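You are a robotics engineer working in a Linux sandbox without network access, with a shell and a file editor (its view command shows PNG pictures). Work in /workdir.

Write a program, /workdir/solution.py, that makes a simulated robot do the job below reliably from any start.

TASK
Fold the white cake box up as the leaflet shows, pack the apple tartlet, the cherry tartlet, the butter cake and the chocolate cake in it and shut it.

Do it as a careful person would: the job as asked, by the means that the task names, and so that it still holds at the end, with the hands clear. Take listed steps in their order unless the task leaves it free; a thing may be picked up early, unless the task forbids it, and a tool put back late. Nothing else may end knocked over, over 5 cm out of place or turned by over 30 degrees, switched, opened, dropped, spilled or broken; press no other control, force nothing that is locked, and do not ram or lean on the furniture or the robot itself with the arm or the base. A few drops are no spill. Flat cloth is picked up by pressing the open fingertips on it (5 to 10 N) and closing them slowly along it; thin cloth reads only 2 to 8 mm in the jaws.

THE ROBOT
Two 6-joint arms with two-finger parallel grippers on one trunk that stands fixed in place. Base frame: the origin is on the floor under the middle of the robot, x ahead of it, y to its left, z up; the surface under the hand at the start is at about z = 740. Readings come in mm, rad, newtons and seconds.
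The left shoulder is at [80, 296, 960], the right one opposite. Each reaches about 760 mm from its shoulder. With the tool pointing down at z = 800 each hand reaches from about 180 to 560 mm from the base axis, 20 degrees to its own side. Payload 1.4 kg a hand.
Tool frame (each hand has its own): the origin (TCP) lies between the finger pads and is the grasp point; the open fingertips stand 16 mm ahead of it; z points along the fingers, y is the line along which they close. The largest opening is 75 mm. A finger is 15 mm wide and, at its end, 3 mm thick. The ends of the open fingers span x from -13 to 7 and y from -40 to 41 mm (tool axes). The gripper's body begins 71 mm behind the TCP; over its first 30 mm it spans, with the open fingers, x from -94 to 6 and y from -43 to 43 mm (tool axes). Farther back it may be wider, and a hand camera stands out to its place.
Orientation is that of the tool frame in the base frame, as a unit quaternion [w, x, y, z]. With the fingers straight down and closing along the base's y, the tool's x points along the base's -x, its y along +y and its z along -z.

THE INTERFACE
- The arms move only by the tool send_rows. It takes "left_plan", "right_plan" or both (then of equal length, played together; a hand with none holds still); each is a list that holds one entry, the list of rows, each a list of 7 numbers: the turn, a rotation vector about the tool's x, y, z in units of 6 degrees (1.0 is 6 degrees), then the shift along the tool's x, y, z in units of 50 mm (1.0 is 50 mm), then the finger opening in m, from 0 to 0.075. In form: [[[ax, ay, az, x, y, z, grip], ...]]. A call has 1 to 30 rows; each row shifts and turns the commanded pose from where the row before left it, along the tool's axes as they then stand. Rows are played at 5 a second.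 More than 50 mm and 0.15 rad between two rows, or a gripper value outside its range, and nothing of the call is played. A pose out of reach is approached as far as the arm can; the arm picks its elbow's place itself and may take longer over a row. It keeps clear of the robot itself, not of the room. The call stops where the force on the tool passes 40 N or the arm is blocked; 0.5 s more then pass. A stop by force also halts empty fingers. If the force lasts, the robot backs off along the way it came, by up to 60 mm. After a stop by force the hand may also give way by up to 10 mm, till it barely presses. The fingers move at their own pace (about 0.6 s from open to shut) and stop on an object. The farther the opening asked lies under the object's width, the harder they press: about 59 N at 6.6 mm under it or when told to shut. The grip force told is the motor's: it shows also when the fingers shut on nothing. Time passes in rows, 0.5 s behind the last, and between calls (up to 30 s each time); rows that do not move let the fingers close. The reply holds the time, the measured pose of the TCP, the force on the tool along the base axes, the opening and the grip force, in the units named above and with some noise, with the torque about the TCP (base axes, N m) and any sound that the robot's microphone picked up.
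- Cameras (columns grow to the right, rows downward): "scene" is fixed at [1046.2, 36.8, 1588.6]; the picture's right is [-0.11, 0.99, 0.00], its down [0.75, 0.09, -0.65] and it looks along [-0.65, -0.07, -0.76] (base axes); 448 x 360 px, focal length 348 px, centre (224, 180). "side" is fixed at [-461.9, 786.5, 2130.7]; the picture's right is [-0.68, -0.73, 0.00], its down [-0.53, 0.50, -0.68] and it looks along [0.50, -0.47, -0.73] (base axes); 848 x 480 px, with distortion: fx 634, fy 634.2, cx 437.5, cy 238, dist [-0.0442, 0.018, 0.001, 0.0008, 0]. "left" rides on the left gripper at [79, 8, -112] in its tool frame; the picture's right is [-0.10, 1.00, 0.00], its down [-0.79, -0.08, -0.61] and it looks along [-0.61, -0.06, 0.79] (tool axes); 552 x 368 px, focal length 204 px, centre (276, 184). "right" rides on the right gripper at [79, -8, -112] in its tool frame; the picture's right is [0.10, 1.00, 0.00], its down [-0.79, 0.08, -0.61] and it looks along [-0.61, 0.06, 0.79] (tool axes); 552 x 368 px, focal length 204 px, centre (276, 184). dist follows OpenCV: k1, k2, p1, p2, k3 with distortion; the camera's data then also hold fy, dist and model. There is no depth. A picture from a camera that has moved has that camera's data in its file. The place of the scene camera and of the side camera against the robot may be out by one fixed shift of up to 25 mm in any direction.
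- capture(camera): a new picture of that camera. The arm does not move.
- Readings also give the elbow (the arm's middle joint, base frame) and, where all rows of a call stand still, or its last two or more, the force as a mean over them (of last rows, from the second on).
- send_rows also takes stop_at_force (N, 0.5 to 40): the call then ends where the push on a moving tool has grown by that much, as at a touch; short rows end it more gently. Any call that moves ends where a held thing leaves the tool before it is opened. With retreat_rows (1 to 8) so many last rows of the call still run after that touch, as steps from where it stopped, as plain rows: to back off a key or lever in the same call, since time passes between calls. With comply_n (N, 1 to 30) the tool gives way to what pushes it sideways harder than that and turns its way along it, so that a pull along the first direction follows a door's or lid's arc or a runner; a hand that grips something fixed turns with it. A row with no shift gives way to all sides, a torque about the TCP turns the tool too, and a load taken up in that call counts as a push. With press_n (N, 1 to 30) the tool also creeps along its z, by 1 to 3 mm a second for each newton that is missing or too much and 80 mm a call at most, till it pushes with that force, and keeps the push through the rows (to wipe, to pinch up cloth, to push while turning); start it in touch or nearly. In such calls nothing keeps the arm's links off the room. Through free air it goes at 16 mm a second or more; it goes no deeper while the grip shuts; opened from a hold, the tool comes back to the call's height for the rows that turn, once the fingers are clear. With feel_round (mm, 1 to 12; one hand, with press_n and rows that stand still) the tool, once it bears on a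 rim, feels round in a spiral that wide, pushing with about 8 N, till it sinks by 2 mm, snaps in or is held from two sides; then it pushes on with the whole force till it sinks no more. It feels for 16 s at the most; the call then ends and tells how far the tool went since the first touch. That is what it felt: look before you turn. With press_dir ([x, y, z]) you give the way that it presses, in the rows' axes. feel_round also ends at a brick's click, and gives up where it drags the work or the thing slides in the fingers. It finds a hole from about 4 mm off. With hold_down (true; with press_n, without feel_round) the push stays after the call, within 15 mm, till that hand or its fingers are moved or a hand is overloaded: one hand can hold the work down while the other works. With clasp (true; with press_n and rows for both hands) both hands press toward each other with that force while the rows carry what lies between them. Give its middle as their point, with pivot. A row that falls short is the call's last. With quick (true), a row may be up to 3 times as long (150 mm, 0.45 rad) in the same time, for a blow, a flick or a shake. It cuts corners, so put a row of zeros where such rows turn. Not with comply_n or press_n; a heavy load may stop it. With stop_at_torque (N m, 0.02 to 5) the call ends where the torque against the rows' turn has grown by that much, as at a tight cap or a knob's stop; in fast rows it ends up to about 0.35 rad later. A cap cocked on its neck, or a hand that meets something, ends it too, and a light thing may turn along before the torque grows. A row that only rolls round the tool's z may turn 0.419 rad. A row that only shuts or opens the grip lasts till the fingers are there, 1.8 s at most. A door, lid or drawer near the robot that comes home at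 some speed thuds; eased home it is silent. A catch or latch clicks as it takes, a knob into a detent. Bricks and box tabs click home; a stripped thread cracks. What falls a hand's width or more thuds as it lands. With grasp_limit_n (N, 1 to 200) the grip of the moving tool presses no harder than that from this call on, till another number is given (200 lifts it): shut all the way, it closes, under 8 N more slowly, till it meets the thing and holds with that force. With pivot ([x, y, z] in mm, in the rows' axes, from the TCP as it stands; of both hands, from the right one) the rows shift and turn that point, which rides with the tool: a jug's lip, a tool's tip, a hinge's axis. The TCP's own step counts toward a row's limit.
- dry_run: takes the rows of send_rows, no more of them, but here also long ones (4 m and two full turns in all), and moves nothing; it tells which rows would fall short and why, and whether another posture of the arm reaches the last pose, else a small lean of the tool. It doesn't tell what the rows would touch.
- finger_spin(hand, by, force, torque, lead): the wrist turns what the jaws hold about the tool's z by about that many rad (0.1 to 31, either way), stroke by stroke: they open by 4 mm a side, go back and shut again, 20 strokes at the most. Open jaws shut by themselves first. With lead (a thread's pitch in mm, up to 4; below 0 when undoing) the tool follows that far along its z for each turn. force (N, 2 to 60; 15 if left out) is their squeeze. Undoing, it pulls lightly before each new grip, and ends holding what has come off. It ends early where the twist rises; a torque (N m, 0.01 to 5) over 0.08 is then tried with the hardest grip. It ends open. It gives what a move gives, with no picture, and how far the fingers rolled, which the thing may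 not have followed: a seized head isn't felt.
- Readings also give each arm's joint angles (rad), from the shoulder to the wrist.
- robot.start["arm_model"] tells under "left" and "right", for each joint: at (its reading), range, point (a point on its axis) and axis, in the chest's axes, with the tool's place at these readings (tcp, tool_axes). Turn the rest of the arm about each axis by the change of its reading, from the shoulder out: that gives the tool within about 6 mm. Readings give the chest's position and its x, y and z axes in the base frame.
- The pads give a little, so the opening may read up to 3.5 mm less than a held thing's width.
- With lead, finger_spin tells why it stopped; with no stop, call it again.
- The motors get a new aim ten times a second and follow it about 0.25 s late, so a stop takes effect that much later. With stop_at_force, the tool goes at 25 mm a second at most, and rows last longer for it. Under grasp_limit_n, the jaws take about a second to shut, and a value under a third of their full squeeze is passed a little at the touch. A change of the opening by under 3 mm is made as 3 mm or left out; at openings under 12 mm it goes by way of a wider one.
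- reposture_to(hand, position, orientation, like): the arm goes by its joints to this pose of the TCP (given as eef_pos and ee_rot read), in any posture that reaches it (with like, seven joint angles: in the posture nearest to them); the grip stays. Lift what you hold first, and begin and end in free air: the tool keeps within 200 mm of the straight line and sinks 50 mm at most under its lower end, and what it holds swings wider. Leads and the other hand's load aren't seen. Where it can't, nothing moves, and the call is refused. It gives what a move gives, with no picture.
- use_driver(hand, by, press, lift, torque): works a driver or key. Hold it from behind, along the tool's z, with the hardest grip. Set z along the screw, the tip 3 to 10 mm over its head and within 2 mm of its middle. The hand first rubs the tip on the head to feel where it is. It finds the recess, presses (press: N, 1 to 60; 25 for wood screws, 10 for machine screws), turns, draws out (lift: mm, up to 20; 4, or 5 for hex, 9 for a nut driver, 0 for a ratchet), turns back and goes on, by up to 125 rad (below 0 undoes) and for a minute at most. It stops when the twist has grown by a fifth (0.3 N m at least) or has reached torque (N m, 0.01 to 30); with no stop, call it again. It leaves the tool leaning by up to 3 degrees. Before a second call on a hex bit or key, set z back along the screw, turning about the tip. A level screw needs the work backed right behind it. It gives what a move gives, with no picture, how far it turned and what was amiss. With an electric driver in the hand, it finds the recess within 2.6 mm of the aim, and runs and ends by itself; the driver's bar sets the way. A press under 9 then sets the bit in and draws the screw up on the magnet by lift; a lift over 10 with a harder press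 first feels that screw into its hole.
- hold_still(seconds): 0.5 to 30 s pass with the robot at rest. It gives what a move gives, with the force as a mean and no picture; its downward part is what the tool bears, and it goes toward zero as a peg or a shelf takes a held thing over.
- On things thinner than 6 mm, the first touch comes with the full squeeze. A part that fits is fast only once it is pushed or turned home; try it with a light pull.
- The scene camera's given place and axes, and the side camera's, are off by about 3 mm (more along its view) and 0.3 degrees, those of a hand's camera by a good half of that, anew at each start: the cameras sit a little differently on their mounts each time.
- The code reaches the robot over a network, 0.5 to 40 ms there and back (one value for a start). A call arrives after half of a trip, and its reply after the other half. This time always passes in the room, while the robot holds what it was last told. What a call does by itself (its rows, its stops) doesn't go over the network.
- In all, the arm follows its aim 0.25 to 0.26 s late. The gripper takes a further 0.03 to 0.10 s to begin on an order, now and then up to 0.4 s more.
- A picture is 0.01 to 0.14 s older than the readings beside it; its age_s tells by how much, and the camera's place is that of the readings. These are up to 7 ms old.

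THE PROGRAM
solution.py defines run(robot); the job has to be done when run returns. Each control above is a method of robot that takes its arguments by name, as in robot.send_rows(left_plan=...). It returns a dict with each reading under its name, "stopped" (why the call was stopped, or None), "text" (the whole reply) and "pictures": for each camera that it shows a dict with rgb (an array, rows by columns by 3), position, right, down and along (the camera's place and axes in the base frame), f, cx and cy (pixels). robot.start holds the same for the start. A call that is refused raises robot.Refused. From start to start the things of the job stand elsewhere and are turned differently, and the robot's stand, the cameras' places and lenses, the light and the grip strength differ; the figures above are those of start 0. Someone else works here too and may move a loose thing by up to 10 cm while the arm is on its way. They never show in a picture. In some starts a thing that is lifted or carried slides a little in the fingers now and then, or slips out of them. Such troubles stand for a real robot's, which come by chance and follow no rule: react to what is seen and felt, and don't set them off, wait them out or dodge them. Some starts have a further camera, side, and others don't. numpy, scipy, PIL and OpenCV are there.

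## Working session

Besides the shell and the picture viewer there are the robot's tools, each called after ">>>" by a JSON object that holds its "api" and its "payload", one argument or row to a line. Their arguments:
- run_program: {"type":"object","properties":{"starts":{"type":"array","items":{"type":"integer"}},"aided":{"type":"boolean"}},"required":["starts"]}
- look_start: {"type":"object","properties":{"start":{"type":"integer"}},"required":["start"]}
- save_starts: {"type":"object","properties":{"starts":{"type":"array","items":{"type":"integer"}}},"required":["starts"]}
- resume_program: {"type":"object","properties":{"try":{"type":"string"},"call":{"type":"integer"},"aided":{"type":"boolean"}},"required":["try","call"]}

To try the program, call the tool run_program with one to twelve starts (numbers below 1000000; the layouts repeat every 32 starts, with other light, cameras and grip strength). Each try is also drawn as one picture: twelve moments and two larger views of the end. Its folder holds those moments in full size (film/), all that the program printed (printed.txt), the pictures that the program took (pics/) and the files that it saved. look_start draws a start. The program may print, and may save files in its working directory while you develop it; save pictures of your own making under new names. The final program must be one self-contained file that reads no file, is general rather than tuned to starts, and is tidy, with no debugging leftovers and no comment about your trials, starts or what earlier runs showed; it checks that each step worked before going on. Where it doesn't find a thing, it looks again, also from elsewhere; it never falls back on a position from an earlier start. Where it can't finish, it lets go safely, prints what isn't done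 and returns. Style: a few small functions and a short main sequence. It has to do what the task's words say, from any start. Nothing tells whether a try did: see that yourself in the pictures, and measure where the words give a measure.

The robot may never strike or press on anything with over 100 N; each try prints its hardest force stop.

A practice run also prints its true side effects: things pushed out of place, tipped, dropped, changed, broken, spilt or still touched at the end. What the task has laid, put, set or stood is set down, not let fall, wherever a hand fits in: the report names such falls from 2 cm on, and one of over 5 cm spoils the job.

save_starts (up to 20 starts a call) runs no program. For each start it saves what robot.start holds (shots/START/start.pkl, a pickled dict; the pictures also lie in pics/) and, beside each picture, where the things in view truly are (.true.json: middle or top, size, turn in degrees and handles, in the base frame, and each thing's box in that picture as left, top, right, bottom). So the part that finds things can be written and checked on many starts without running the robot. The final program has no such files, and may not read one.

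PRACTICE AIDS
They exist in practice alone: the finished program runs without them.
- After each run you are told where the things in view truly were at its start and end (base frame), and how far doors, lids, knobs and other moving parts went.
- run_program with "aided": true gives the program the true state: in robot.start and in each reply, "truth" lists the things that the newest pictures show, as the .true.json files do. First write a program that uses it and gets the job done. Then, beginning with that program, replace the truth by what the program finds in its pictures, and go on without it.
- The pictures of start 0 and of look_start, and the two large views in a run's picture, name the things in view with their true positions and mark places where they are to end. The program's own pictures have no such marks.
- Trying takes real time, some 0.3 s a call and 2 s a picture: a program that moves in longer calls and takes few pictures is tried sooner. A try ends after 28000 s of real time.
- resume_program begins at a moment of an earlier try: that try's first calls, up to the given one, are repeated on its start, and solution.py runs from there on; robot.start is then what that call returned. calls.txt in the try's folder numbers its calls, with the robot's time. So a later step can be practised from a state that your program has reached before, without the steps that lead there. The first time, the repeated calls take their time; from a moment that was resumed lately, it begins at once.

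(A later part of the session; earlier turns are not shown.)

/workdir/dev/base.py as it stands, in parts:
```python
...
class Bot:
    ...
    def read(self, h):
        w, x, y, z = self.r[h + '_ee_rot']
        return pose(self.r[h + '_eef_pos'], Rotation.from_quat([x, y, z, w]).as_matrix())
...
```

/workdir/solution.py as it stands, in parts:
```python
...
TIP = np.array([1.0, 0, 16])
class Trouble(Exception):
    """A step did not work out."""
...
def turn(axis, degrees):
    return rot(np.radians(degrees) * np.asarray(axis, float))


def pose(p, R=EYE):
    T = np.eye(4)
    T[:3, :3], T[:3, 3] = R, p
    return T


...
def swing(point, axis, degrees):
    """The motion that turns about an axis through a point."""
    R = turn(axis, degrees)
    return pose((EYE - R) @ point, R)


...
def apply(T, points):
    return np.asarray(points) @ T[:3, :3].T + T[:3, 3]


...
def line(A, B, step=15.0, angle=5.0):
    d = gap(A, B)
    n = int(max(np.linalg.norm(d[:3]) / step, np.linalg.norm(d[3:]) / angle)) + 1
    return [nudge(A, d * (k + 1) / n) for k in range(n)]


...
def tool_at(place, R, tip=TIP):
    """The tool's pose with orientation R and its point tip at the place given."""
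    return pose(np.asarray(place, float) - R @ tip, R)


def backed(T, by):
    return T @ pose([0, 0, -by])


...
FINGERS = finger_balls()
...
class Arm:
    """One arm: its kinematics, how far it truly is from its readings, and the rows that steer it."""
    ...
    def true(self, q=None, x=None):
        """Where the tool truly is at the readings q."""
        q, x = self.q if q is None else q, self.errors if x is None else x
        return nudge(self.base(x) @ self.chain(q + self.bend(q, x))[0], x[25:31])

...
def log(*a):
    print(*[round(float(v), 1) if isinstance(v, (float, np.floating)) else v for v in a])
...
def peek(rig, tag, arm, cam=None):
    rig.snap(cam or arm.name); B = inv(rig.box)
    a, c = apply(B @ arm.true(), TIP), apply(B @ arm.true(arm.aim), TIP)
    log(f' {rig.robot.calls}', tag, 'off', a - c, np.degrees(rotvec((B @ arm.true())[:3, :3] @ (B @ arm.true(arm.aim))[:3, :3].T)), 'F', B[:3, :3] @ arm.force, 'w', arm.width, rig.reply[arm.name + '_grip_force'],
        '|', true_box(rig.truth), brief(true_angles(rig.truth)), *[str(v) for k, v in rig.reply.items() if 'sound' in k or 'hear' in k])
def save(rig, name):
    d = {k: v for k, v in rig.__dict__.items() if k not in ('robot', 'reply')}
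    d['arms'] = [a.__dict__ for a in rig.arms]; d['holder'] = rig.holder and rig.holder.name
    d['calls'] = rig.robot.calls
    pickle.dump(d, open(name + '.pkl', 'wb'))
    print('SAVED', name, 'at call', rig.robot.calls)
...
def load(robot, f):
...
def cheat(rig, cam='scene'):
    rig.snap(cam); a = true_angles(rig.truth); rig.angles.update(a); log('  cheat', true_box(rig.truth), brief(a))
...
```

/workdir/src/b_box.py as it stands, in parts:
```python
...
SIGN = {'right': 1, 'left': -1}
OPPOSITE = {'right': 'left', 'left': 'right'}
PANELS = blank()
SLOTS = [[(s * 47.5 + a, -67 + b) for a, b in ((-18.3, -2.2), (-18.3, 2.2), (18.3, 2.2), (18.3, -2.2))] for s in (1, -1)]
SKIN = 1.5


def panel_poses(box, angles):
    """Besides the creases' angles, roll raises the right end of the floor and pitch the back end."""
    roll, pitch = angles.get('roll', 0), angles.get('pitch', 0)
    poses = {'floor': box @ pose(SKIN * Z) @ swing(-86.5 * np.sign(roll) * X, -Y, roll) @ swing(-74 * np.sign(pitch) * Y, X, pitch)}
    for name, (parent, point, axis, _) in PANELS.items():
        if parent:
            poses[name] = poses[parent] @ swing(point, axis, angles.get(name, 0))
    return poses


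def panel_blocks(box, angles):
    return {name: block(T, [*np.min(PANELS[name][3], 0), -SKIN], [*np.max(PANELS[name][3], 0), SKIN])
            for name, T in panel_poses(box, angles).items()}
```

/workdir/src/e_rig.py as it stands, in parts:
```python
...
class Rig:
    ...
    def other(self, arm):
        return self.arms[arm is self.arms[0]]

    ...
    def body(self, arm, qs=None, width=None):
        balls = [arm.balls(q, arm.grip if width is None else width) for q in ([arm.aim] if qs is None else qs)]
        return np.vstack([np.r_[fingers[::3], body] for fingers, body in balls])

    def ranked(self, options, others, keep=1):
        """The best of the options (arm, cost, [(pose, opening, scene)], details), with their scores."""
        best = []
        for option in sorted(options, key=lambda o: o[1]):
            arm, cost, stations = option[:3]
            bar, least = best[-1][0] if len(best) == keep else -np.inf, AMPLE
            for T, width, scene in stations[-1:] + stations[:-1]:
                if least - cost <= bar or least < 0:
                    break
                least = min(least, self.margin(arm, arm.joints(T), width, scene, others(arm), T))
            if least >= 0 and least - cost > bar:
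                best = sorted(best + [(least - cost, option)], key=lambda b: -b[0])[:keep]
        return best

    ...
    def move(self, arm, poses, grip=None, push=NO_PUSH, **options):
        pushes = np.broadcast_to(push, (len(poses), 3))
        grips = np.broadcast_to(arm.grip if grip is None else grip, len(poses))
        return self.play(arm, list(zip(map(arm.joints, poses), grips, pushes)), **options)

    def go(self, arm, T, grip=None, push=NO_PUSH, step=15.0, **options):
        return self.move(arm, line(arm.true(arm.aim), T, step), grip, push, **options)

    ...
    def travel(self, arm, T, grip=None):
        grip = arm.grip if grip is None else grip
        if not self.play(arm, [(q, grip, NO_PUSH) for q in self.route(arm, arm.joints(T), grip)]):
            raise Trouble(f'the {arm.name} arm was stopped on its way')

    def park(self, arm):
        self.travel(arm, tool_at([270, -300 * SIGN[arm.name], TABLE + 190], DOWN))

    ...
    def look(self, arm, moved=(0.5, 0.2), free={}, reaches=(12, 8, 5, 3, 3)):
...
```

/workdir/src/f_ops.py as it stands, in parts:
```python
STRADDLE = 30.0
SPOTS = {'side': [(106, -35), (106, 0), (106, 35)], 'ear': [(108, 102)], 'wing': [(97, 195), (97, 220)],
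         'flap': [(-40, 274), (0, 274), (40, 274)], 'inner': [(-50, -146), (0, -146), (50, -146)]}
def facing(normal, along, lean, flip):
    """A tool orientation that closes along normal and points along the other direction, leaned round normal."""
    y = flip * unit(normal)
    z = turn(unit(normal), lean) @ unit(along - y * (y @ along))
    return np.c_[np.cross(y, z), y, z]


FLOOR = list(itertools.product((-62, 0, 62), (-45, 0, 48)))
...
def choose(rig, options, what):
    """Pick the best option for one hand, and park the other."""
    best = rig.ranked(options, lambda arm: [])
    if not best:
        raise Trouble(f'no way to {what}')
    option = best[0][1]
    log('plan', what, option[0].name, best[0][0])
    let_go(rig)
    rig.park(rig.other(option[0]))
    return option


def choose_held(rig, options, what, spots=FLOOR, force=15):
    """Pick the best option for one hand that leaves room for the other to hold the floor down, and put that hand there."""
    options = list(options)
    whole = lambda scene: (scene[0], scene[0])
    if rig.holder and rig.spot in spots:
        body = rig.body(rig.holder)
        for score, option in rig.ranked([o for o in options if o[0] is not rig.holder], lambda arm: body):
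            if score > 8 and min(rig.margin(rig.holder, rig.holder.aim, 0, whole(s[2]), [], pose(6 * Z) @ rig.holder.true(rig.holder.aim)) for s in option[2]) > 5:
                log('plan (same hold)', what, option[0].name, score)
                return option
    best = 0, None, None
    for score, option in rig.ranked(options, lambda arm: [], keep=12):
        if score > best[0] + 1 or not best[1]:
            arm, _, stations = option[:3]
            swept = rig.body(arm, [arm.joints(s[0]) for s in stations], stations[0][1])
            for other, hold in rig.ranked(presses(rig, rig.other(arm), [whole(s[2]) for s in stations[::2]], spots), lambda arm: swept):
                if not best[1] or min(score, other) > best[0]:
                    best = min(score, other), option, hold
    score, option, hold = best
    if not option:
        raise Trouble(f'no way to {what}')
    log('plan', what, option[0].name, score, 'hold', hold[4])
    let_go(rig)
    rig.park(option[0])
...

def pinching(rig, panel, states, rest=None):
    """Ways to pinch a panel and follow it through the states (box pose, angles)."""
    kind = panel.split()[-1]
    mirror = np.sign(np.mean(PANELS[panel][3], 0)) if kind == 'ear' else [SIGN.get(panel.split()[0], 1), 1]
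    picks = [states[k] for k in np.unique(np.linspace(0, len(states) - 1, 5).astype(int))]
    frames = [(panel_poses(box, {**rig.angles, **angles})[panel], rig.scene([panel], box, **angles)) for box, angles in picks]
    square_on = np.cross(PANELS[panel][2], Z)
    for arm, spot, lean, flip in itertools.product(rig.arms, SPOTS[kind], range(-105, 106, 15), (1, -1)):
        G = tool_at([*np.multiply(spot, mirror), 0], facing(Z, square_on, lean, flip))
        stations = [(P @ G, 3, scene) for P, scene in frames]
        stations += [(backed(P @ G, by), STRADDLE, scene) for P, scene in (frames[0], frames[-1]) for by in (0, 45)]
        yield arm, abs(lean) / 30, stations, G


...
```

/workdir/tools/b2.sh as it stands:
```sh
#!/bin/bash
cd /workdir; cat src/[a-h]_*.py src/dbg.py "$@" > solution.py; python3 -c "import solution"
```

```bash
cd /workdir
python3 - <<'E'
p='src/b_box.py'; s=open(p).read()
a=s.index('def panel_poses'); b=s.index('def panel_blocks')
s=s[:a]+'''def panel_poses(box, state):
    """A state holds the creases' angles, and how the floor is moved from its place: dx, dy, lift, spin, roll (right end up), pitch (back end up)."""
    dx, dy, lift, spin, roll, pitch = (state.get(key, 0) for key in MOVES)
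    poses = {'floor': box @ pose([dx, dy, lift + SKIN], turn(Z, spin)) @ swing(-86.5 * np.sign(roll) * X, -Y, roll) @ swing(-74 * np.sign(pitch) * Y, X, pitch)}
    for name, (parent, point, axis, _) in PANELS.items():
        if parent:
            poses[name] = poses[parent] @ swing(point, axis, state.get(name, 0))
    return poses


def sweep(*stops, step=5.0):
    """The states on the way through the stops; each stop names only what changes."""
    states = [stops[0]]
    for stop in stops[1:]:
        last = states[-1]
        change = {key: stop[key] - last.get(key, 0) for key in stop}
        n = int(max(abs(by) / (3 if key in MOVES[:3] else 1) for key, by in change.items()) / step) + 1
        states += [{**last, **{key: stop[key] - by * (n - 1 - k) / n for key, by in change.items()}} for k in range(n)]
    return states


'''+s[b:]
s=s.replace("SKIN = 1.5\n","SKIN = 1.5\nMOVES = 'dx', 'dy', 'lift', 'spin', 'roll', 'pitch'\n")
open(p,'w').write(s)

p='src/e_rig.py'; s=open(p).read()
s=s.replace("def ranked(self, options, others, keep=1):","def ranked(self, options, others=(), keep=1, first=None):")
s=s.replace("""            for T, width, scene in stations[-1:] + stations[:-1]:
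""","""            for k in range(-1, len(stations) - 1):
                T, width, scene = stations[k]
""").replace("scene, others(arm), T))","scene, others if first is None or 0 <= k < first else (), T))")
open(p,'w').write(s)

p='src/f_ops.py'; s=open(p).read()
s=s.replace(", lambda arm: [])",")").replace(", lambda arm: [], keep",", keep").replace("lambda arm: body","body").replace("lambda arm: swept","swept")
s=s.replace("'ear': [(108, 102)]","'ear': [(110, 102), (116, 104)]").replace("(106, -35), (106, 0), (106, 35)","(110, -35), (110, 0), (110, 35)")
s=s[:s.index('def pinching')]+'''def pinching(rig, panel, states, arms=None):
    """Ways to pinch a panel and follow it through the states."""
    kind = panel.split()[-1]
    mirror = np.sign(np.mean(PANELS[panel][3], 0)) if kind == 'ear' else [SIGN.get(panel.split()[0], 1), 1]
    picks = [states[k] for k in np.unique(np.linspace(0, len(states) - 1, 6).astype(int))]
    frames = [(panel_poses(rig.box, state)[panel], rig.scene([panel], **state)) for state in picks]
    square_on = np.cross(PANELS[panel][2], Z)
    for arm, spot, lean, flip in itertools.product(arms or rig.arms, SPOTS[kind], range(-120, 121, 15), (1, -1)):
        G = tool_at([*np.multiply(spot, mirror), 0], facing(Z, square_on, lean, flip))
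        stations = [(backed(frames[0][0] @ G, by), STRADDLE, frames[0][1]) for by in (45, 0)] + [(P @ G, 3, scene) for P, scene in frames]
        yield arm, abs(lean) / 30, stations, G


def follow(rig, arm, panel, G, states, grip=None):
    rig.move(arm, [panel_poses(rig.box, state)[panel] @ G for state in states], grip)
    rig.angles = dict(states[-1])


def pinch(rig, arm, panel, G, free):
    at = lambda: panel_poses(rig.box, rig.angles)[panel] @ G
    rig.travel(arm, backed(at(), 45), STRADDLE)
    rig.look(arm, free=free)
    rig.go(arm, backed(at(), 35))
    rig.go(arm, at(), step=8)
    rig.move(arm, [at()] * 3, 0)
    peek(rig, 'pinched', arm)
    if arm.width < 1:
        raise Trouble(f'missed the {panel}')


def release(rig, arm):
    T = arm.true(arm.aim)
    rig.move(arm, [T] * 2, 1.5 * STRADDLE)
    rig.go(arm, backed(T, 45))


def crease(rig, arm, panel, G, states):
    """Bend the pinched panel through the states, let the crease set, and ease it back to where it will stay."""
    follow(rig, arm, panel, G, states); peek(rig, 'bent', arm)
    rig.robot.hold_still(seconds=7)
    follow(rig, arm, panel, G, sweep(rig.angles, {panel: 0.585 * rig.angles[panel]}))


def deepest(rig, panel, before, tops, arms=None):
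    """Ways to overbend a panel after the states before, the deeper the better."""
    for top in tops:
        states = before[:-1] + sweep(before[-1], {panel: top})
        for arm, cost, stations, G in pinching(rig, panel, states, arms):
            yield arm, cost + (tops[0] - top), stations, G, states


def fold(rig, panel, tops, held=False):
    arm, _, _, G, states = (choose_held if held else choose)(rig, deepest(rig, panel, [rig.angles], tops), 'fold the ' + panel)
    pinch(rig, arm, panel, G, {panel: 3})
    crease(rig, arm, panel, G, sweep(rig.angles, {panel: states[-1][panel]}))
    release(rig, arm)
    rig.look(arm, (0.5, 0.2) if held else (4, 2), {panel: 6}); peek(rig, 'folded', arm)


def hand_over(rig, hand):
    """Tip the blank up by its standing side, take the other side in the air and fold it."""
    s, side, wall = SIGN[hand], hand + ' side', OPPOSITE[hand] + ' side'
    rest = rig.angles[wall]
    tip = sweep(rig.angles, {'roll': 32 * s, wall: rest - 8})
    first, _, _, G = choose(rig, pinching(rig, wall, tip), 'tip the blank up')
    pinch(rig, first, wall, G, {wall: 3})
    follow(rig, first, wall, G, sweep(rig.angles, {'roll': 32 * s, wall: rest - 8})); peek(rig, 'tipped', first)
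    down = sweep(rig.angles, {'roll': 0, side: 45, wall: rest})
    best = rig.ranked(deepest(rig, side, down, (150, 142, 134, 126, 118), [rig.other(first)]), rig.body(first), first=2)
    arm, _, _, G, states = best[0][1]; log('plan over', best[0][0], states[-1][side])
    pinch(rig, arm, side, G, {'roll': 6, wall: 6})
    release(rig, first)
    rig.park(first); peek(rig, 'alone', arm)
    crease(rig, arm, side, G, sweep(rig.angles, {'roll': 0, side: 45, wall: rest}, {side: states[-1][side]}))
    release(rig, arm)
    rig.look(arm, (6, 3), {side: 6, wall: 4}); peek(rig, 'folded', arm)


'''
open(p,'w').write(s)
E
cat > dev/f6.py <<'E'
def run(robot):
    rig = load(robot, '021_start20/fold')
    hand_over(rig, 'right'); save(rig, 'sides')
    for ear in ('right front ear', 'left front ear', 'right back ear', 'left back ear'):
        fold(rig, ear, (150, 140, 130, 120), True); save(rig, ear.replace(' ', '_'))
E
tools/b2.sh dev/f6.py; python3 - <<'E'
import sys,time; sys.path.insert(0,'/workdir')
from solution import *
rig=load(None,'021_start20/fold')
print(rig.place, rig.angles)
t=time.time()
rig.angles={'left side':75,'right side':75}
for ear in ('right front ear', 'left front ear', 'right back ear', 'left back ear'):
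    print(ear,[(round(s,1),o[0].name,o[4][-1][ear]) for s,o in rig.ranked(deepest(rig,ear,[rig.angles],(150,140,130,120)),keep=3)],time.time()-t)
rig.angles={'left side':67,'roll':32}
down = sweep(rig.angles, {'roll': 0, 'right side': 45, 'left side': 75})
print([(round(s,1),o[0].name,o[4][-1]['right side']) for s,o in rig.ranked(deepest(rig,'right side',down,(150,142,134,126,118)),keep=3)],time.time()-t)
E
```

```text
[ 397.    43.3 -103. ] {'left side': np.float64(77.60586810605541), 'right side': 0.7, 'left front ear': 0.1, 'left back ear': 0.8, 'right back ear': 0.0, 'right front ear': 0.0, 'front': 0.7, 'back': 0.0, 'top': -0.0, 'inner': -0.0}
right front ear [(np.float64(-2.0), 'right', 150.0), (np.float64(-4.1), 'left', 140.0), (np.float64(-9.5), 'left', 130.0)] 0.3006927967071533
left front ear [] 0.5841197967529297
right back ear [(17.0, 'right', 150.0), (17.0, 'right', 150.0), (16.5, 'right', 150.0)] 0.7160756587982178
left back ear [] 1.0199403762817383
[(-12.5, 'right', 118.0), (-13.0, 'right', 118.0), (-13.0, 'right', 118.0)] 1.517613410949707
```

```bash
cd /workdir && cat > tools/map1.py <<'E'
import sys,time; sys.path.insert(0,'/workdir')
from solution import *
rig=load(None,'021_start20/fold'); rig.things={}
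for a in rig.arms: a.errors=Arm.TYPICAL.copy()
def best(panel,start,lo,tops,arms=None):
    for top in tops:
        st=sweep({**start,panel:lo},{panel:top})
        b=rig.ranked([(o[0],0,o[2]) for o in pinching(rig,panel,st,arms)])
        if b and b[0][0]>=6: return f'{top}{b[0][1][0].name[0]}'
    return '----'
for yaw in (-120,-90,-60):
    print('yaw',yaw,'right side from 90 | right front ear | right back ear;  y=-120..120')
    for x in (280,330,380,430):
        row=[[],[],[]]
        for y in (-120,-60,0,60,120):
            rig.place=np.array([x,y,yaw])
            row[0].append(best('right side',{'left side':78},90,(155,150,143,135,125)))
            row[1].append(best('right front ear',{'left side':80,'right side':80},0,(150,135,120)))
            row[2].append(best('right back ear',{'left side':80,'right side':80},0,(150,135,120)))
        print(x,' | '.join(' '.join(r) for r in row))
E
time python3 tools/map1.py
```

```text
yaw -120 right side from 90 | right front ear | right back ear;  y=-120..120
280 143r 150l 150l 150l 150l | ---- ---- ---- ---- ---- | 150r 150r 150r 150r 150r
330 143r 150l 150l 150l 150l | ---- ---- ---- ---- ---- | 150r 150r 150r 150r 150r
380 150l 150l 150l 150l 150l | ---- 135l 135l 135l 135l | 150r 150r 150r 150r 150r
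430 150l 150l 150l 150l 150l | 150r 150r 150r 150r 150r | 150r 150r 150r 150r 150r
yaw -90 right side from 90 | right front ear | right back ear;  y=-120..120
280 150r 150l 150l 150l 150l | ---- ---- ---- ---- ---- | 135r 150r 150r 150r 150r
330 150r 150l 150l 150l 150l | ---- ---- 135l 135l 135l | 135r 150r 150r 150r 150r
380 150r 150l 150l 150l 150l | ---- ---- ---- 135l 135l | 120r 135r 135r 150r 150r
430 150r 150r 150l 150l 150l | ---- ---- 135l 150l 150l | 120r 120r 135r 135r 120r
yaw -60 right side from 90 | right front ear | right back ear;  y=-120..120
280 150r 150r 150l 150l 150l | 135r 120r ---- 135l 135l | ---- 120r 120r 135l 135l
330 150r 150r 150l 150l 150l | 135r 120r ---- 150l 150l | ---- ---- ---- 120r ----
380 150r 150r 150l 150l 150l | 135r 120r 120r 150l 150l | ---- ---- ---- ---- ----
430 150r 150r 150r 150l 150l | 135r 120r 120r ---- 150l | ---- ---- ---- ---- ----
real	0m31.985s
user	0m30.823s
sys	0m0.055s
```

```bash
cd /workdir
python3 - <<'E'
p='src/f_ops.py'; s=open(p).read()
s=s[:s.index('def pinching')]+'''def pinching(rig, panel, states, arms=None):
    """Ways to pinch a panel and follow it through the states. The first of them may be a little off its true angle."""
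    kind = panel.split()[-1]
    width = STRADDLE + 1.2 * abs(states[0].get(panel, 0) - rig.angles.get(panel, 0))
    picks = [states[k] for k in np.unique(np.linspace(0, len(states) - 1, 6).astype(int))]
    frames = [(panel_poses(rig.box, state)[panel], rig.scene([panel], **state)) for state in picks]
    square_on = np.cross(PANELS[panel][2], Z)
    for arm, (x, y), lean, flip in itertools.product(arms or rig.arms, SPOTS[kind], range(-90, 91, 15), (1, -1)):
        G = tool_at([x * SIGN.get(panel.split()[0], 1), y, 0], facing(Z, square_on, lean, flip))
        stations = [(backed(frames[0][0] @ G, by), width, frames[0][1]) for by in (45, 0)] + [(P @ G, 3, scene) for P, scene in frames]
        yield arm, abs(lean) / 30, stations, panel, G, states


def follow(rig, grasp, *stops):
    arm, _, _, panel, G, _ = grasp
    states = sweep(rig.angles, *stops)
    rig.move(arm, [panel_poses(rig.box, state)[panel] @ G for state in states])
    rig.angles = states[-1]


def pinch(rig, grasp, free):
    arm, _, stations, panel, G, states = grasp
    ahead = states[0].get(panel, 0) - rig.angles.get(panel, 0)
    rig.travel(arm, *stations[0][:2])
    rig.look(arm, free=free)
    rig.angles[panel] = states[0].get(panel, 0) if ahead else rig.angles.get(panel, 0)
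    T = panel_poses(rig.box, rig.angles)[panel] @ G
    rig.move(arm, line(arm.true(arm.aim), backed(T, 35)) + line(backed(T, 35), T, 8))
    rig.move(arm, [T] * 3, 0)
    peek(rig, 'pinched', arm)
    if arm.width < 1:
        raise Trouble(f'missed the {panel}')


def release(rig, arm, width=45):
    T = arm.true(arm.aim)
    rig.move(arm, [T] * 2 + line(T, backed(T, 45)), width)


def crease(rig, grasp, hold=7):
    """Bend the pinched panel as planned, let the crease set, ease it back and let go."""
    arm, _, _, panel, _, states = grasp
    top = states[-1][panel]
    follow(rig, grasp, {panel: top}); peek(rig, 'bent', arm)
    rig.robot.hold_still(seconds=hold)
    follow(rig, grasp, {panel: max(KEEPS * top, states[0].get(panel, 0))})
    release(rig, arm, 60)
    rig.angles[panel] = KEEPS * top


KEEPS = 0.585


def deepest(rig, panel, before, tops, arms=None):
    """Ways to overbend a panel after the states before, the deeper the better."""
    for top in tops:
        for arm, cost, *rest in pinching(rig, panel, before[:-1] + sweep(before[-1], {panel: top}), arms):
            yield arm, cost + (tops[0] - top), *rest


def fold(rig, panel, tops):
    options = [(arm, cost + ahead / 5, *rest) for ahead in (0, 15, 30)
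               for arm, cost, *rest in deepest(rig, panel, [{**rig.angles, panel: rig.angles[panel] + ahead}], tops)]
    grasp = choose(rig, options, 'fold the ' + panel)
    pinch(rig, grasp, {panel: 3})
    crease(rig, grasp)
    rig.look(grasp[0], (5, 3), {panel: 6}); peek(rig, 'folded', grasp[0])


def hand_over(rig, hand):
    """Tip the blank up by its standing side, take the other side in the air and fold it."""
    s, side, wall = SIGN[hand], hand + ' side', OPPOSITE[hand] + ' side'
    rest = rig.angles[wall]
    tipped, down = {'roll': 32 * s, wall: rest - 8}, {'roll': 0, side: 45, wall: rest}
    first = choose(rig, pinching(rig, wall, sweep(rig.angles, tipped)), 'tip the blank up')
    pinch(rig, first, {wall: 3})
    follow(rig, first, tipped); peek(rig, 'tipped', first[0])
    best = rig.ranked(deepest(rig, side, sweep(rig.angles, down), (112, 104), [rig.other(first[0])]), rig.body(first[0]), first=2)
    second = best[0][1]
    pinch(rig, second, {'roll': 6, wall: 6})
    release(rig, first[0])
    rig.park(first[0]); peek(rig, 'alone', second[0])
    follow(rig, second, down)
    crease(rig, second, 4)
    rig.look(second[0], (6, 3), {side: 6, wall: 4}); peek(rig, 'folded', second[0])


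def tucking(rig, ear, top):
    """Ways for one finger to sweep an ear round, till it is squeezed toward its side with the other finger outside."""
    side = PANELS[ear][0]
    s, e = np.sign(np.mean(PANELS[ear][3], 0))
    frame, bends = panel_poses(np.eye(4), rig.angles)[side], np.linspace(rig.angles.get(ear, 0), top, 22)
    scene = rig.scene([ear, side])
    for arm, lean, flip in itertools.product(rig.arms, (0, -12, 12, -24, 24, -36, 36), (1, -1)):
        R = facing(Z, -s * X, lean, flip)
        pusher = np.c_[(FINGERS[:, :3] - TIP) @ R.T, FINGERS[:, 3]][FINGERS[:, 1] * flip > 0]
        pusher = pusher[s * pusher[:, 0] < 22]
        path = []
        for bend, clear in [(bends[0], 12), *((bend, 0) for bend in bends)]:
            H = swing(*PANELS[ear][1:3], bend)
            depth = pusher[:, :3] @ H[:3, 2] + pusher[:, 3]
            touch = np.average(pusher[:, :3], 0, np.exp(depth / 3))
            tip = apply(H, [s * 110, e * (70.7 + 40), -SKIN - clear - depth.max()]) - H[:3, 1] * (H[:3, 1] @ touch)
            width = np.clip(tip[2] + np.interp(bend, (100, top), (14, SKIN)), 12, 75)
            path.append((frame @ tool_at(tip, R, TIP + flip * width / 2 * Y), width))
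        stations = [(pose(45 * Z) @ path[0][0], 12), *path[::4], path[-1]]
        yield arm, abs(lean) / 8, [(rig.box @ T, width, scene) for T, width in stations], path


def tuck(rig, ear, top=152):
    s = np.sign(PANELS[ear][3][0][0])
    arm, _, stations, path = choose_held(rig, tucking(rig, ear, top), 'tuck the ' + ear, [(x, y) for x, y in FLOOR if x * s <= 0], 18)
    rig.travel(arm, *stations[0][:2])
    rig.look(arm, free={PANELS[ear][0]: 2})
    poses, widths = [rig.box @ T for T, _ in path], [width for _, width in path]
    rig.go(arm, poses[0], step=10); peek(rig, 'ready', arm)
    rig.move(arm, poses[:12], widths[:12]); peek(rig, 'half', arm)
    rig.move(arm, poses[12:], widths[12:]); peek(rig, 'squeezed', arm)
    rig.robot.hold_still(seconds=7)
    rig.move(arm, poses[:11:-2], widths[:11:-2])
    rig.go(arm, pose(50 * Z) @ arm.true(arm.aim))
    rig.angles[ear] = KEEPS * top
    rig.look(arm, free={ear: 8, PANELS[ear][0]: 2}); peek(rig, 'tucked', arm)


'''
open(p,'w').write(s)
E
cat > dev/f6.py <<'E'
def run(robot):
    rig = load(robot, '021_start20/fold')
    hand_over(rig, 'right'); cheat(rig); save(rig, 'sides')
    for side in ('right side', 'left side'):
        fold(rig, side, (150, 143, 135)); cheat(rig); save(rig, side.replace(' ', '_'))
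    for ear in ('right front ear', 'right back ear', 'left front ear', 'left back ear'):
        tuck(rig, ear); cheat(rig); save(rig, ear.replace(' ', '_'))
E
tools/b2.sh dev/f6.py; python3 - <<'E'
import sys,time; sys.path.insert(0,'/workdir')
from solution import *
rig=load(None,'021_start20/fold')
t=time.time()
rig.angles={'left side':87,'right side':87}
for ear in ('right front ear', 'left front ear', 'right back ear', 'left back ear'):
    b=rig.ranked(tucking(rig,ear,152),keep=3)
    print(ear,[(round(s,1),o[0].name,o[1]*8) for s,o in b],time.time()-t)
    if 'right' in ear: print(np.array([[*apply(T,TIP),w] for T,w in b[0][1][3]]).T)
E
```

```text
right front ear [(18.5, 'right', 12.0), (18.5, 'left', 12.0), (np.float64(14.3), 'right', 0.0)] 0.07375597953796387
[[ 114.5  102.5   98.8   94.9   92.3   89.7   87.3   85.    82.9   81.1   79.6   78.3   77.4   76.7   76.4   76.2   75.7   75.4   75.4   75.7   76.2   76.8   77.7]
 [-126.  -126.  -131.4 -135.2 -136.9 -137.  -135.8 -133.6 -130.7 -127.1 -123.1 -118.7 -113.9 -109.  -103.9  -98.8  -93.7  -88.7  -83.9  -79.1  -74.6  -70.   -65.2]
 [  23.6   24.2   24.4   24.6   24.7   24.9   25.    25.1   25.2   25.3   25.4   25.5   25.5   25.5   25.6   25.6   25.6   25.6   25.6   25.6   25.6   25.5   25.5]
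 [  12.    12.    12.    13.7   18.8   24.    28.9   33.5   37.6   41.2   44.3   46.8   48.7   50.    50.7   50.4   48.1   45.1   41.6   37.6   33.1   28.3   23.1]]
left front ear [(20.0, 'left', 0.0), (18.5, 'left', 12.0), (np.float64(12.7), 'left', 12.0)] 0.13840103149414062
right back ear [(20.0, 'right', 0.0), (18.5, 'right', 12.0), (17.0, 'right', 24.0)] 0.19530296325683594
[[112.6 100.6  96.2  93.5  91.   88.4  86.   83.8  81.7  80.   78.5  77.3  76.4  75.8  75.6  75.5  75.1  74.9  75.   75.4  76.1  77.   78.1]
 [104.7 104.7 107.7 109.5 110.1 109.4 107.7 105.2 102.   98.2  94.   89.4  84.5  79.4  74.4  69.4  64.4  59.6  54.9  50.5  46.3  42.4  38.8]
 [ 23.7  24.3  24.5  24.7  24.8  24.9  25.1  25.2  25.3  25.4  25.5  25.5  25.6  25.6  25.6  25.6  25.6  25.6  25.6  25.6  25.6  25.5  25.5]
 [ 12.   12.   12.   16.4  21.5  26.6  31.5  36.   40.   43.6  46.6  49.   50.7  51.8  52.3  51.8  49.3  46.1  42.4  38.1  33.3  28.   22.4]]
left back ear [(18.5, 'left', 12.0), (17.0, 'left', 24.0), (np.float64(0.3), 'left', 36.0)] 0.25899672508239746
```

>>> {"api": "resume_program", "payload": {
  "try": "021_start20",
  "call": 94,
  "aided": true
}}

```text
start 20: the program crashed; ended at 174 s after 13 calls; force stops 0; side effects: cake box left side is still touched; picture: runs/022_start20/film.png
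truly, at the start (base frame, mm): white cake box middle [403.0, 38.0, 741.0], turned -104.0 degrees; apple tartlet middle [360.0, 291.0, 757.0], turned 1.0 degrees; white cake box inside top [405.0, 38.0, 743.0], turned -104.0 degrees; cherry tartlet middle [359.0, 377.0, 757.0], turned 41.0 degrees; butter cake middle [294.0, -331.0, 757.0], turned -6.0 degrees; chocolate cake middle [380.0, -324.0, 757.0], turned 34.0 degrees; white cake box right side middle [377.0, -69.0, 741.0], turned to 0.0 degrees (shut 90.0, open 0.0); white cake box right front ear middle [280.0, -44.0, 741.0], turned to -0.0 degrees (shut 90.0, open 0.0); white cake box left front ear middle [333.0, 169.0, 741.0], turned to -0.0 degrees (shut 90.0, open 0.0); white cake box right back ear middle [471.0, -92.0, 741.0], turned to 0.0 degrees (shut 90.0, open 0.0); white cake box front wall middle [308.0, 62.0, 741.0], turned to -0.0 degrees (shut 90.0, open 0.0); white cake box wall top middle [282.0, 68.0, 741.0], turned to -0.0 degrees (shut 90.0, open 0.0); white cake box inner wall middle [257.0, 75.0, 741.0], turned to 0.0 degrees (shut 90.0, open 0.0); white cake box left side middle [430.0, 145.0, 741.0], turned to 0.0 degrees (shut 90.0, open 0.0); white cake box back wall middle [498.0, 15.0, 741.0], turned to -0.0 degrees (shut 90.0, open 0.0); tartlet board middle [359.0, 334.0, 744.0], turned 1.0 degrees
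truly, at the end (base frame, mm): white cake box middle [403.0, 35.0, 744.0], turned -104.0 degrees; apple tartlet middle [360.0, 291.0, 757.0], turned 1.0 degrees; white cake box inside top [405.0, 34.0, 745.0], turned -104.0 degrees; cherry tartlet middle [359.0, 377.0, 757.0], turned 41.0 degrees; butter cake middle [294.0, -331.0, 757.0], turned -6.0 degrees; chocolate cake middle [380.0, -324.0, 757.0], turned 34.0 degrees; white cake box left side middle [429.0, 136.0, 756.0], turned to 40.3 degrees (shut 90.0, open 0.0); white cake box left front ear middle [332.0, 161.0, 756.0], turned to -0.3 degrees (shut 90.0, open 0.0); white cake box right side middle [376.0, -72.0, 747.0], turned to 0.7 degrees (shut 90.0, open 0.0); white cake box right front ear middle [279.0, -48.0, 747.0], turned to 0.5 degrees (shut 90.0, open 0.0); white cake box front wall middle [308.0, 59.0, 744.0], turned to 0.3 degrees (shut 90.0, open 0.0); white cake box left back ear middle [523.0, 113.0, 756.0], turned to 0.1 degrees (shut 90.0, open 0.0); white cake box wall top middle [282.0, 65.0, 744.0], turned to -0.0 degrees (shut 90.0, open 0.0); white cake box inner wall middle [257.0, 72.0, 744.0], turned to -0.0 degrees (shut 90.0, open 0.0); white cake box right back ear middle [471.0, -96.0, 747.0], turned to 0.6 degrees (shut 90.0, open 0.0); tartlet board middle [359.0, 334.0, 744.0], turned 1.0 degrees
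truly, parts that move: white cake box right side turns from 90 (shut) to 0 (open) degrees: 0 at the start, 0 to 0.7 on the way, 0.7 at the end; white cake box right front ear turns from 90 (shut) to 0 (open) degrees: -0 at the start, -0 to 0.5 on the way, 0.5 at the end; white cake box left front ear turns from 90 (shut) to 0 (open) degrees: -0 at the start, -0.3 to 0.1 on the way, -0.3 at the end; white cake box right back ear turns from 90 (shut) to 0 (open) degrees: 0 at the start, 0 to 0.6 on the way, 0.6 at the end; white cake box front wall turns from 90 (shut) to 0 (open) degrees: -0 at the start, -0 to 0.7 on the way, 0.3 at the end; white cake box wall top turns from 90 (shut) to 0 (open) degrees: -0 at the start, -0 to -0 on the way, -0 at the end; white cake box inner wall turns from 90 (shut) to 0 (open) degrees: 0 at the start, 0 to 0 on the way, -0 at the end; white cake box left side turns from 90 (shut) to 0 (open) degrees: 0 at the start, 0 to 132.6 on the way, 40.3 at the end
plan tip the blank up left 20.0
  look97 153 183 389 [ 0.6 -1.1  0.3 -0.1  0.3 -0.3] left side:76.5/75.5
 100 pinched off [ 0.7 -3.9  2.3] [-0.3 -0.   0.3] F [-0.4  0.2  2. ] w 2.2 49.0 | [ 402.   38.  741. -104.    0.] ls=76.5 rs=0.7
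 102 tipped off [ 0.8 -1.7  1. ] [ 0.   0.8 -0.1] F [ 1.8 -2.7  0.7] w 2.2 50.1 | [ 403.   35.  744. -104.    2.] ls=40.5 lw=1.3
  look104 54 58 539 [ 0.7  0.8 -0.4  0.3  0.3  0.1] roll:32.0/None left side:68.0/40.3
 107 pinched off [ 3.  -2.  -1.1] [-0.7 -0.3  0. ] F [ 0.5 -1.3  0.7] w 0.0 38.8 | [ 403.   35.  744. -104.    1.] ls=40.3 rs=0.7
Traceback (most recent call last):
  File "solution.py", line 892, in run
    hand_over(rig, 'right'); cheat(rig); save(rig, 'sides')
    ~~~~~~~~~^^^^^^^^^^^^^^
  File "solution.py", line 787, in hand_over
    pinch(rig, second, {'roll': 6, wall: 6})
    ~~~~~^^^^^^^^^^^^^^^^^^^^^^^^^^^^^^^^^^^
  File "solution.py", line 739, in pinch
    raise Trouble(f'missed the {panel}')
<run_path>.Trouble: missed the right side
```

```bash
cd /workdir; cut -c1-200 $(ls -d runs/* | tail -1)/printed.txt | head -40
```

```text
plan tip the blank up left 20.0
  look97 153 183 389 [ 0.6 -1.1  0.3 -0.1  0.3 -0.3] left side:76.5/75.5
 100 pinched off [ 0.7 -3.9  2.3] [-0.3 -0.   0.3] F [-0.4  0.2  2. ] w 2.2 49.0 | [ 402.   38.  741. -104.    0.] ls=76.5 rs=0.7
 102 tipped off [ 0.8 -1.7  1. ] [ 0.   0.8 -0.1] F [ 1.8 -2.7  0.7] w 2.2 50.1 | [ 403.   35.  744. -104.    2.] ls=40.5 lw=1.3
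  look104 54 58 539 [ 0.7  0.8 -0.4  0.3  0.3  0.1] roll:32.0/None left side:68.0/40.3
 107 pinched off [ 3.  -2.  -1.1] [-0.7 -0.3  0. ] F [ 0.5 -1.3  0.7] w 0.0 38.8 | [ 403.   35.  744. -104.    1.] ls=40.3 rs=0.7
Traceback (most recent call last):
  File "solution.py", line 892, in run
    hand_over(rig, 'right'); cheat(rig); save(rig, 'sides')
    ~~~~~~~~~^^^^^^^^^^^^^^
  File "solution.py", line 787, in hand_over
    pinch(rig, second, {'roll': 6, wall: 6})
    ~~~~~^^^^^^^^^^^^^^^^^^^^^^^^^^^^^^^^^^^
  File "solution.py", line 739, in pinch
    raise Trouble(f'missed the {panel}')
<run_path>.Trouble: missed the right side
```

```bash
cd /workdir && ls -la . src dev tools && wc -l src/*.py
```

```text
.:
total 88
drwxr-xr-x 10 agent agent  4096 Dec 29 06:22 .
drwxr-xr-x 22 root  root   4096 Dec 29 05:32 ..
drwxr-xr-x  2 agent agent  4096 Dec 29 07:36 dev
drwxr-xr-x  2 agent agent  4096 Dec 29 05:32 pics
drwxr-xr-x 23 agent agent  4096 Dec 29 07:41 runs
drwxr-xr-x 34 agent agent  4096 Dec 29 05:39 shots
-rw-r--r--  1 agent agent 43777 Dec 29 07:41 solution.py
drwxr-xr-x  2 agent agent  4096 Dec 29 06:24 src
drwxr-xr-x  3 agent agent  4096 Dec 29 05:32 start0
drwxr-xr-x  2 agent agent  4096 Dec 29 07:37 tools
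drwxr-xr-x  2 agent agent  4096 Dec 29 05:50 view

dev:
total 108
drwxr-xr-x  2 agent agent 4096 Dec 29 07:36 .
drwxr-xr-x 10 agent agent 4096 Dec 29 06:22 ..
-rw-r--r--  1 agent agent 2938 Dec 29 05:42 base.py
-rw-r--r--  1 agent agent 5679 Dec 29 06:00 core.py
-rw-r--r--  1 agent agent 2197 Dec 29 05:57 dbg.py
-rw-r--r--  1 agent agent 1157 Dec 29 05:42 e1.py
-rw-r--r--  1 agent agent 1395 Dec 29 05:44 e2.py
-rw-r--r--  1 agent agent 1109 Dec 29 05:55 e3.py
-rw-r--r--  1 agent agent 1674 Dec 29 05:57 e4.py
-rw-r--r--  1 agent agent  964 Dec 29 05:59 e5.py
-rw-r--r--  1 agent agent 1505 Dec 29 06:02 e6.py
-rw-r--r--  1 agent agent 1551 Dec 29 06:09 e7.py
-rw-r--r--  1 agent agent 2236 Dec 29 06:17 e8.py
-rw-r--r--  1 agent agent  339 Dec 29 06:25 f1.py
-rw-r--r--  1 agent agent 1077 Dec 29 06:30 f2.py
-rw-r--r--  1 agent agent 1162 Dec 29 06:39 f3.py
-rw-r--r--  1 agent agent 1025 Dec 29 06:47 f4.py
-rw-r--r--  1 agent agent  834 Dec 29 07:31 f5.py
-rw-r--r--  1 agent agent  409 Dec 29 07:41 f6.py
-rw-r--r--  1 agent agent 1651 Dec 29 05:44 kin.py
-rw-r--r--  1 agent agent 4181 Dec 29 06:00 rig.py
-rw-r--r--  1 agent agent 7181 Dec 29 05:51 vis.py
-rw-r--r--  1 agent agent 7009 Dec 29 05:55 vis2.py

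src:
total 60
drwxr-xr-x  2 agent agent  4096 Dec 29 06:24 .
drwxr-xr-x 10 agent agent  4096 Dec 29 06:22 ..
-rw-r--r--  1 agent agent  2584 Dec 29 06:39 a_geo.py
-rw-r--r--  1 agent agent  3191 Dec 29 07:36 b_box.py
-rw-r--r--  1 agent agent  7106 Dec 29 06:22 c_arm.py
-rw-r--r--  1 agent agent  5279 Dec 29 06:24 d_vis.py
-rw-r--r--  1 agent agent  3564 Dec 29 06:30 dbg.py
-rw-r--r--  1 agent agent  7529 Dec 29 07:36 e_rig.py
-rw-r--r--  1 agent agent 14115 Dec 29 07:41 f_ops.py

tools:
total 80
drwxr-xr-x  2 agent agent 4096 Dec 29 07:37 .
drwxr-xr-x 10 agent agent 4096 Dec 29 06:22 ..
-rw-r--r--  1 agent agent 1140 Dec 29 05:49 an1.py
-rw-r--r--  1 agent agent  608 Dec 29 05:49 an2.py
-rw-r--r--  1 agent agent 1894 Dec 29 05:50 an3.py
-rw-r--r--  1 agent agent 2764 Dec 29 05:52 an4.py
-rw-r--r--  1 agent agent 3413 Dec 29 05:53 an5.py
-rw-r--r--  1 agent agent  751 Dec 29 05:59 an6.py
-rwxr-xr-x  1 agent agent  124 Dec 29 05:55 b.sh
-rwxr-xr-x  1 agent agent  104 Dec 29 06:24 b2.sh
-rw-r--r--  1 agent agent  825 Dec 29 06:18 beam.py
-rw-r--r--  1 agent agent 1120 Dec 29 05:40 geom.py
-rwxr-xr-x  1 agent agent  792 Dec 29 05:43 m.py
-rw-r--r--  1 agent agent 1029 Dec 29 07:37 map1.py
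-rw-r--r--  1 agent agent  826 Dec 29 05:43 ortho.py
-rw-r--r--  1 agent agent 1405 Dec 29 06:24 plan1.py
-rw-r--r--  1 agent agent  769 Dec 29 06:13 reach.py
-rw-r--r--  1 agent agent  766 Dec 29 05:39 summ.py
-rw-r--r--  1 agent agent  842 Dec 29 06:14 top.py
-rw-r--r--  1 agent agent 1044 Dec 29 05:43 util.py
  108 src/a_geo.py
   62 src/b_box.py
  129 src/c_arm.py
   96 src/d_vis.py
   57 src/dbg.py
  154 src/e_rig.py
  283 src/f_ops.py
  889 total
```

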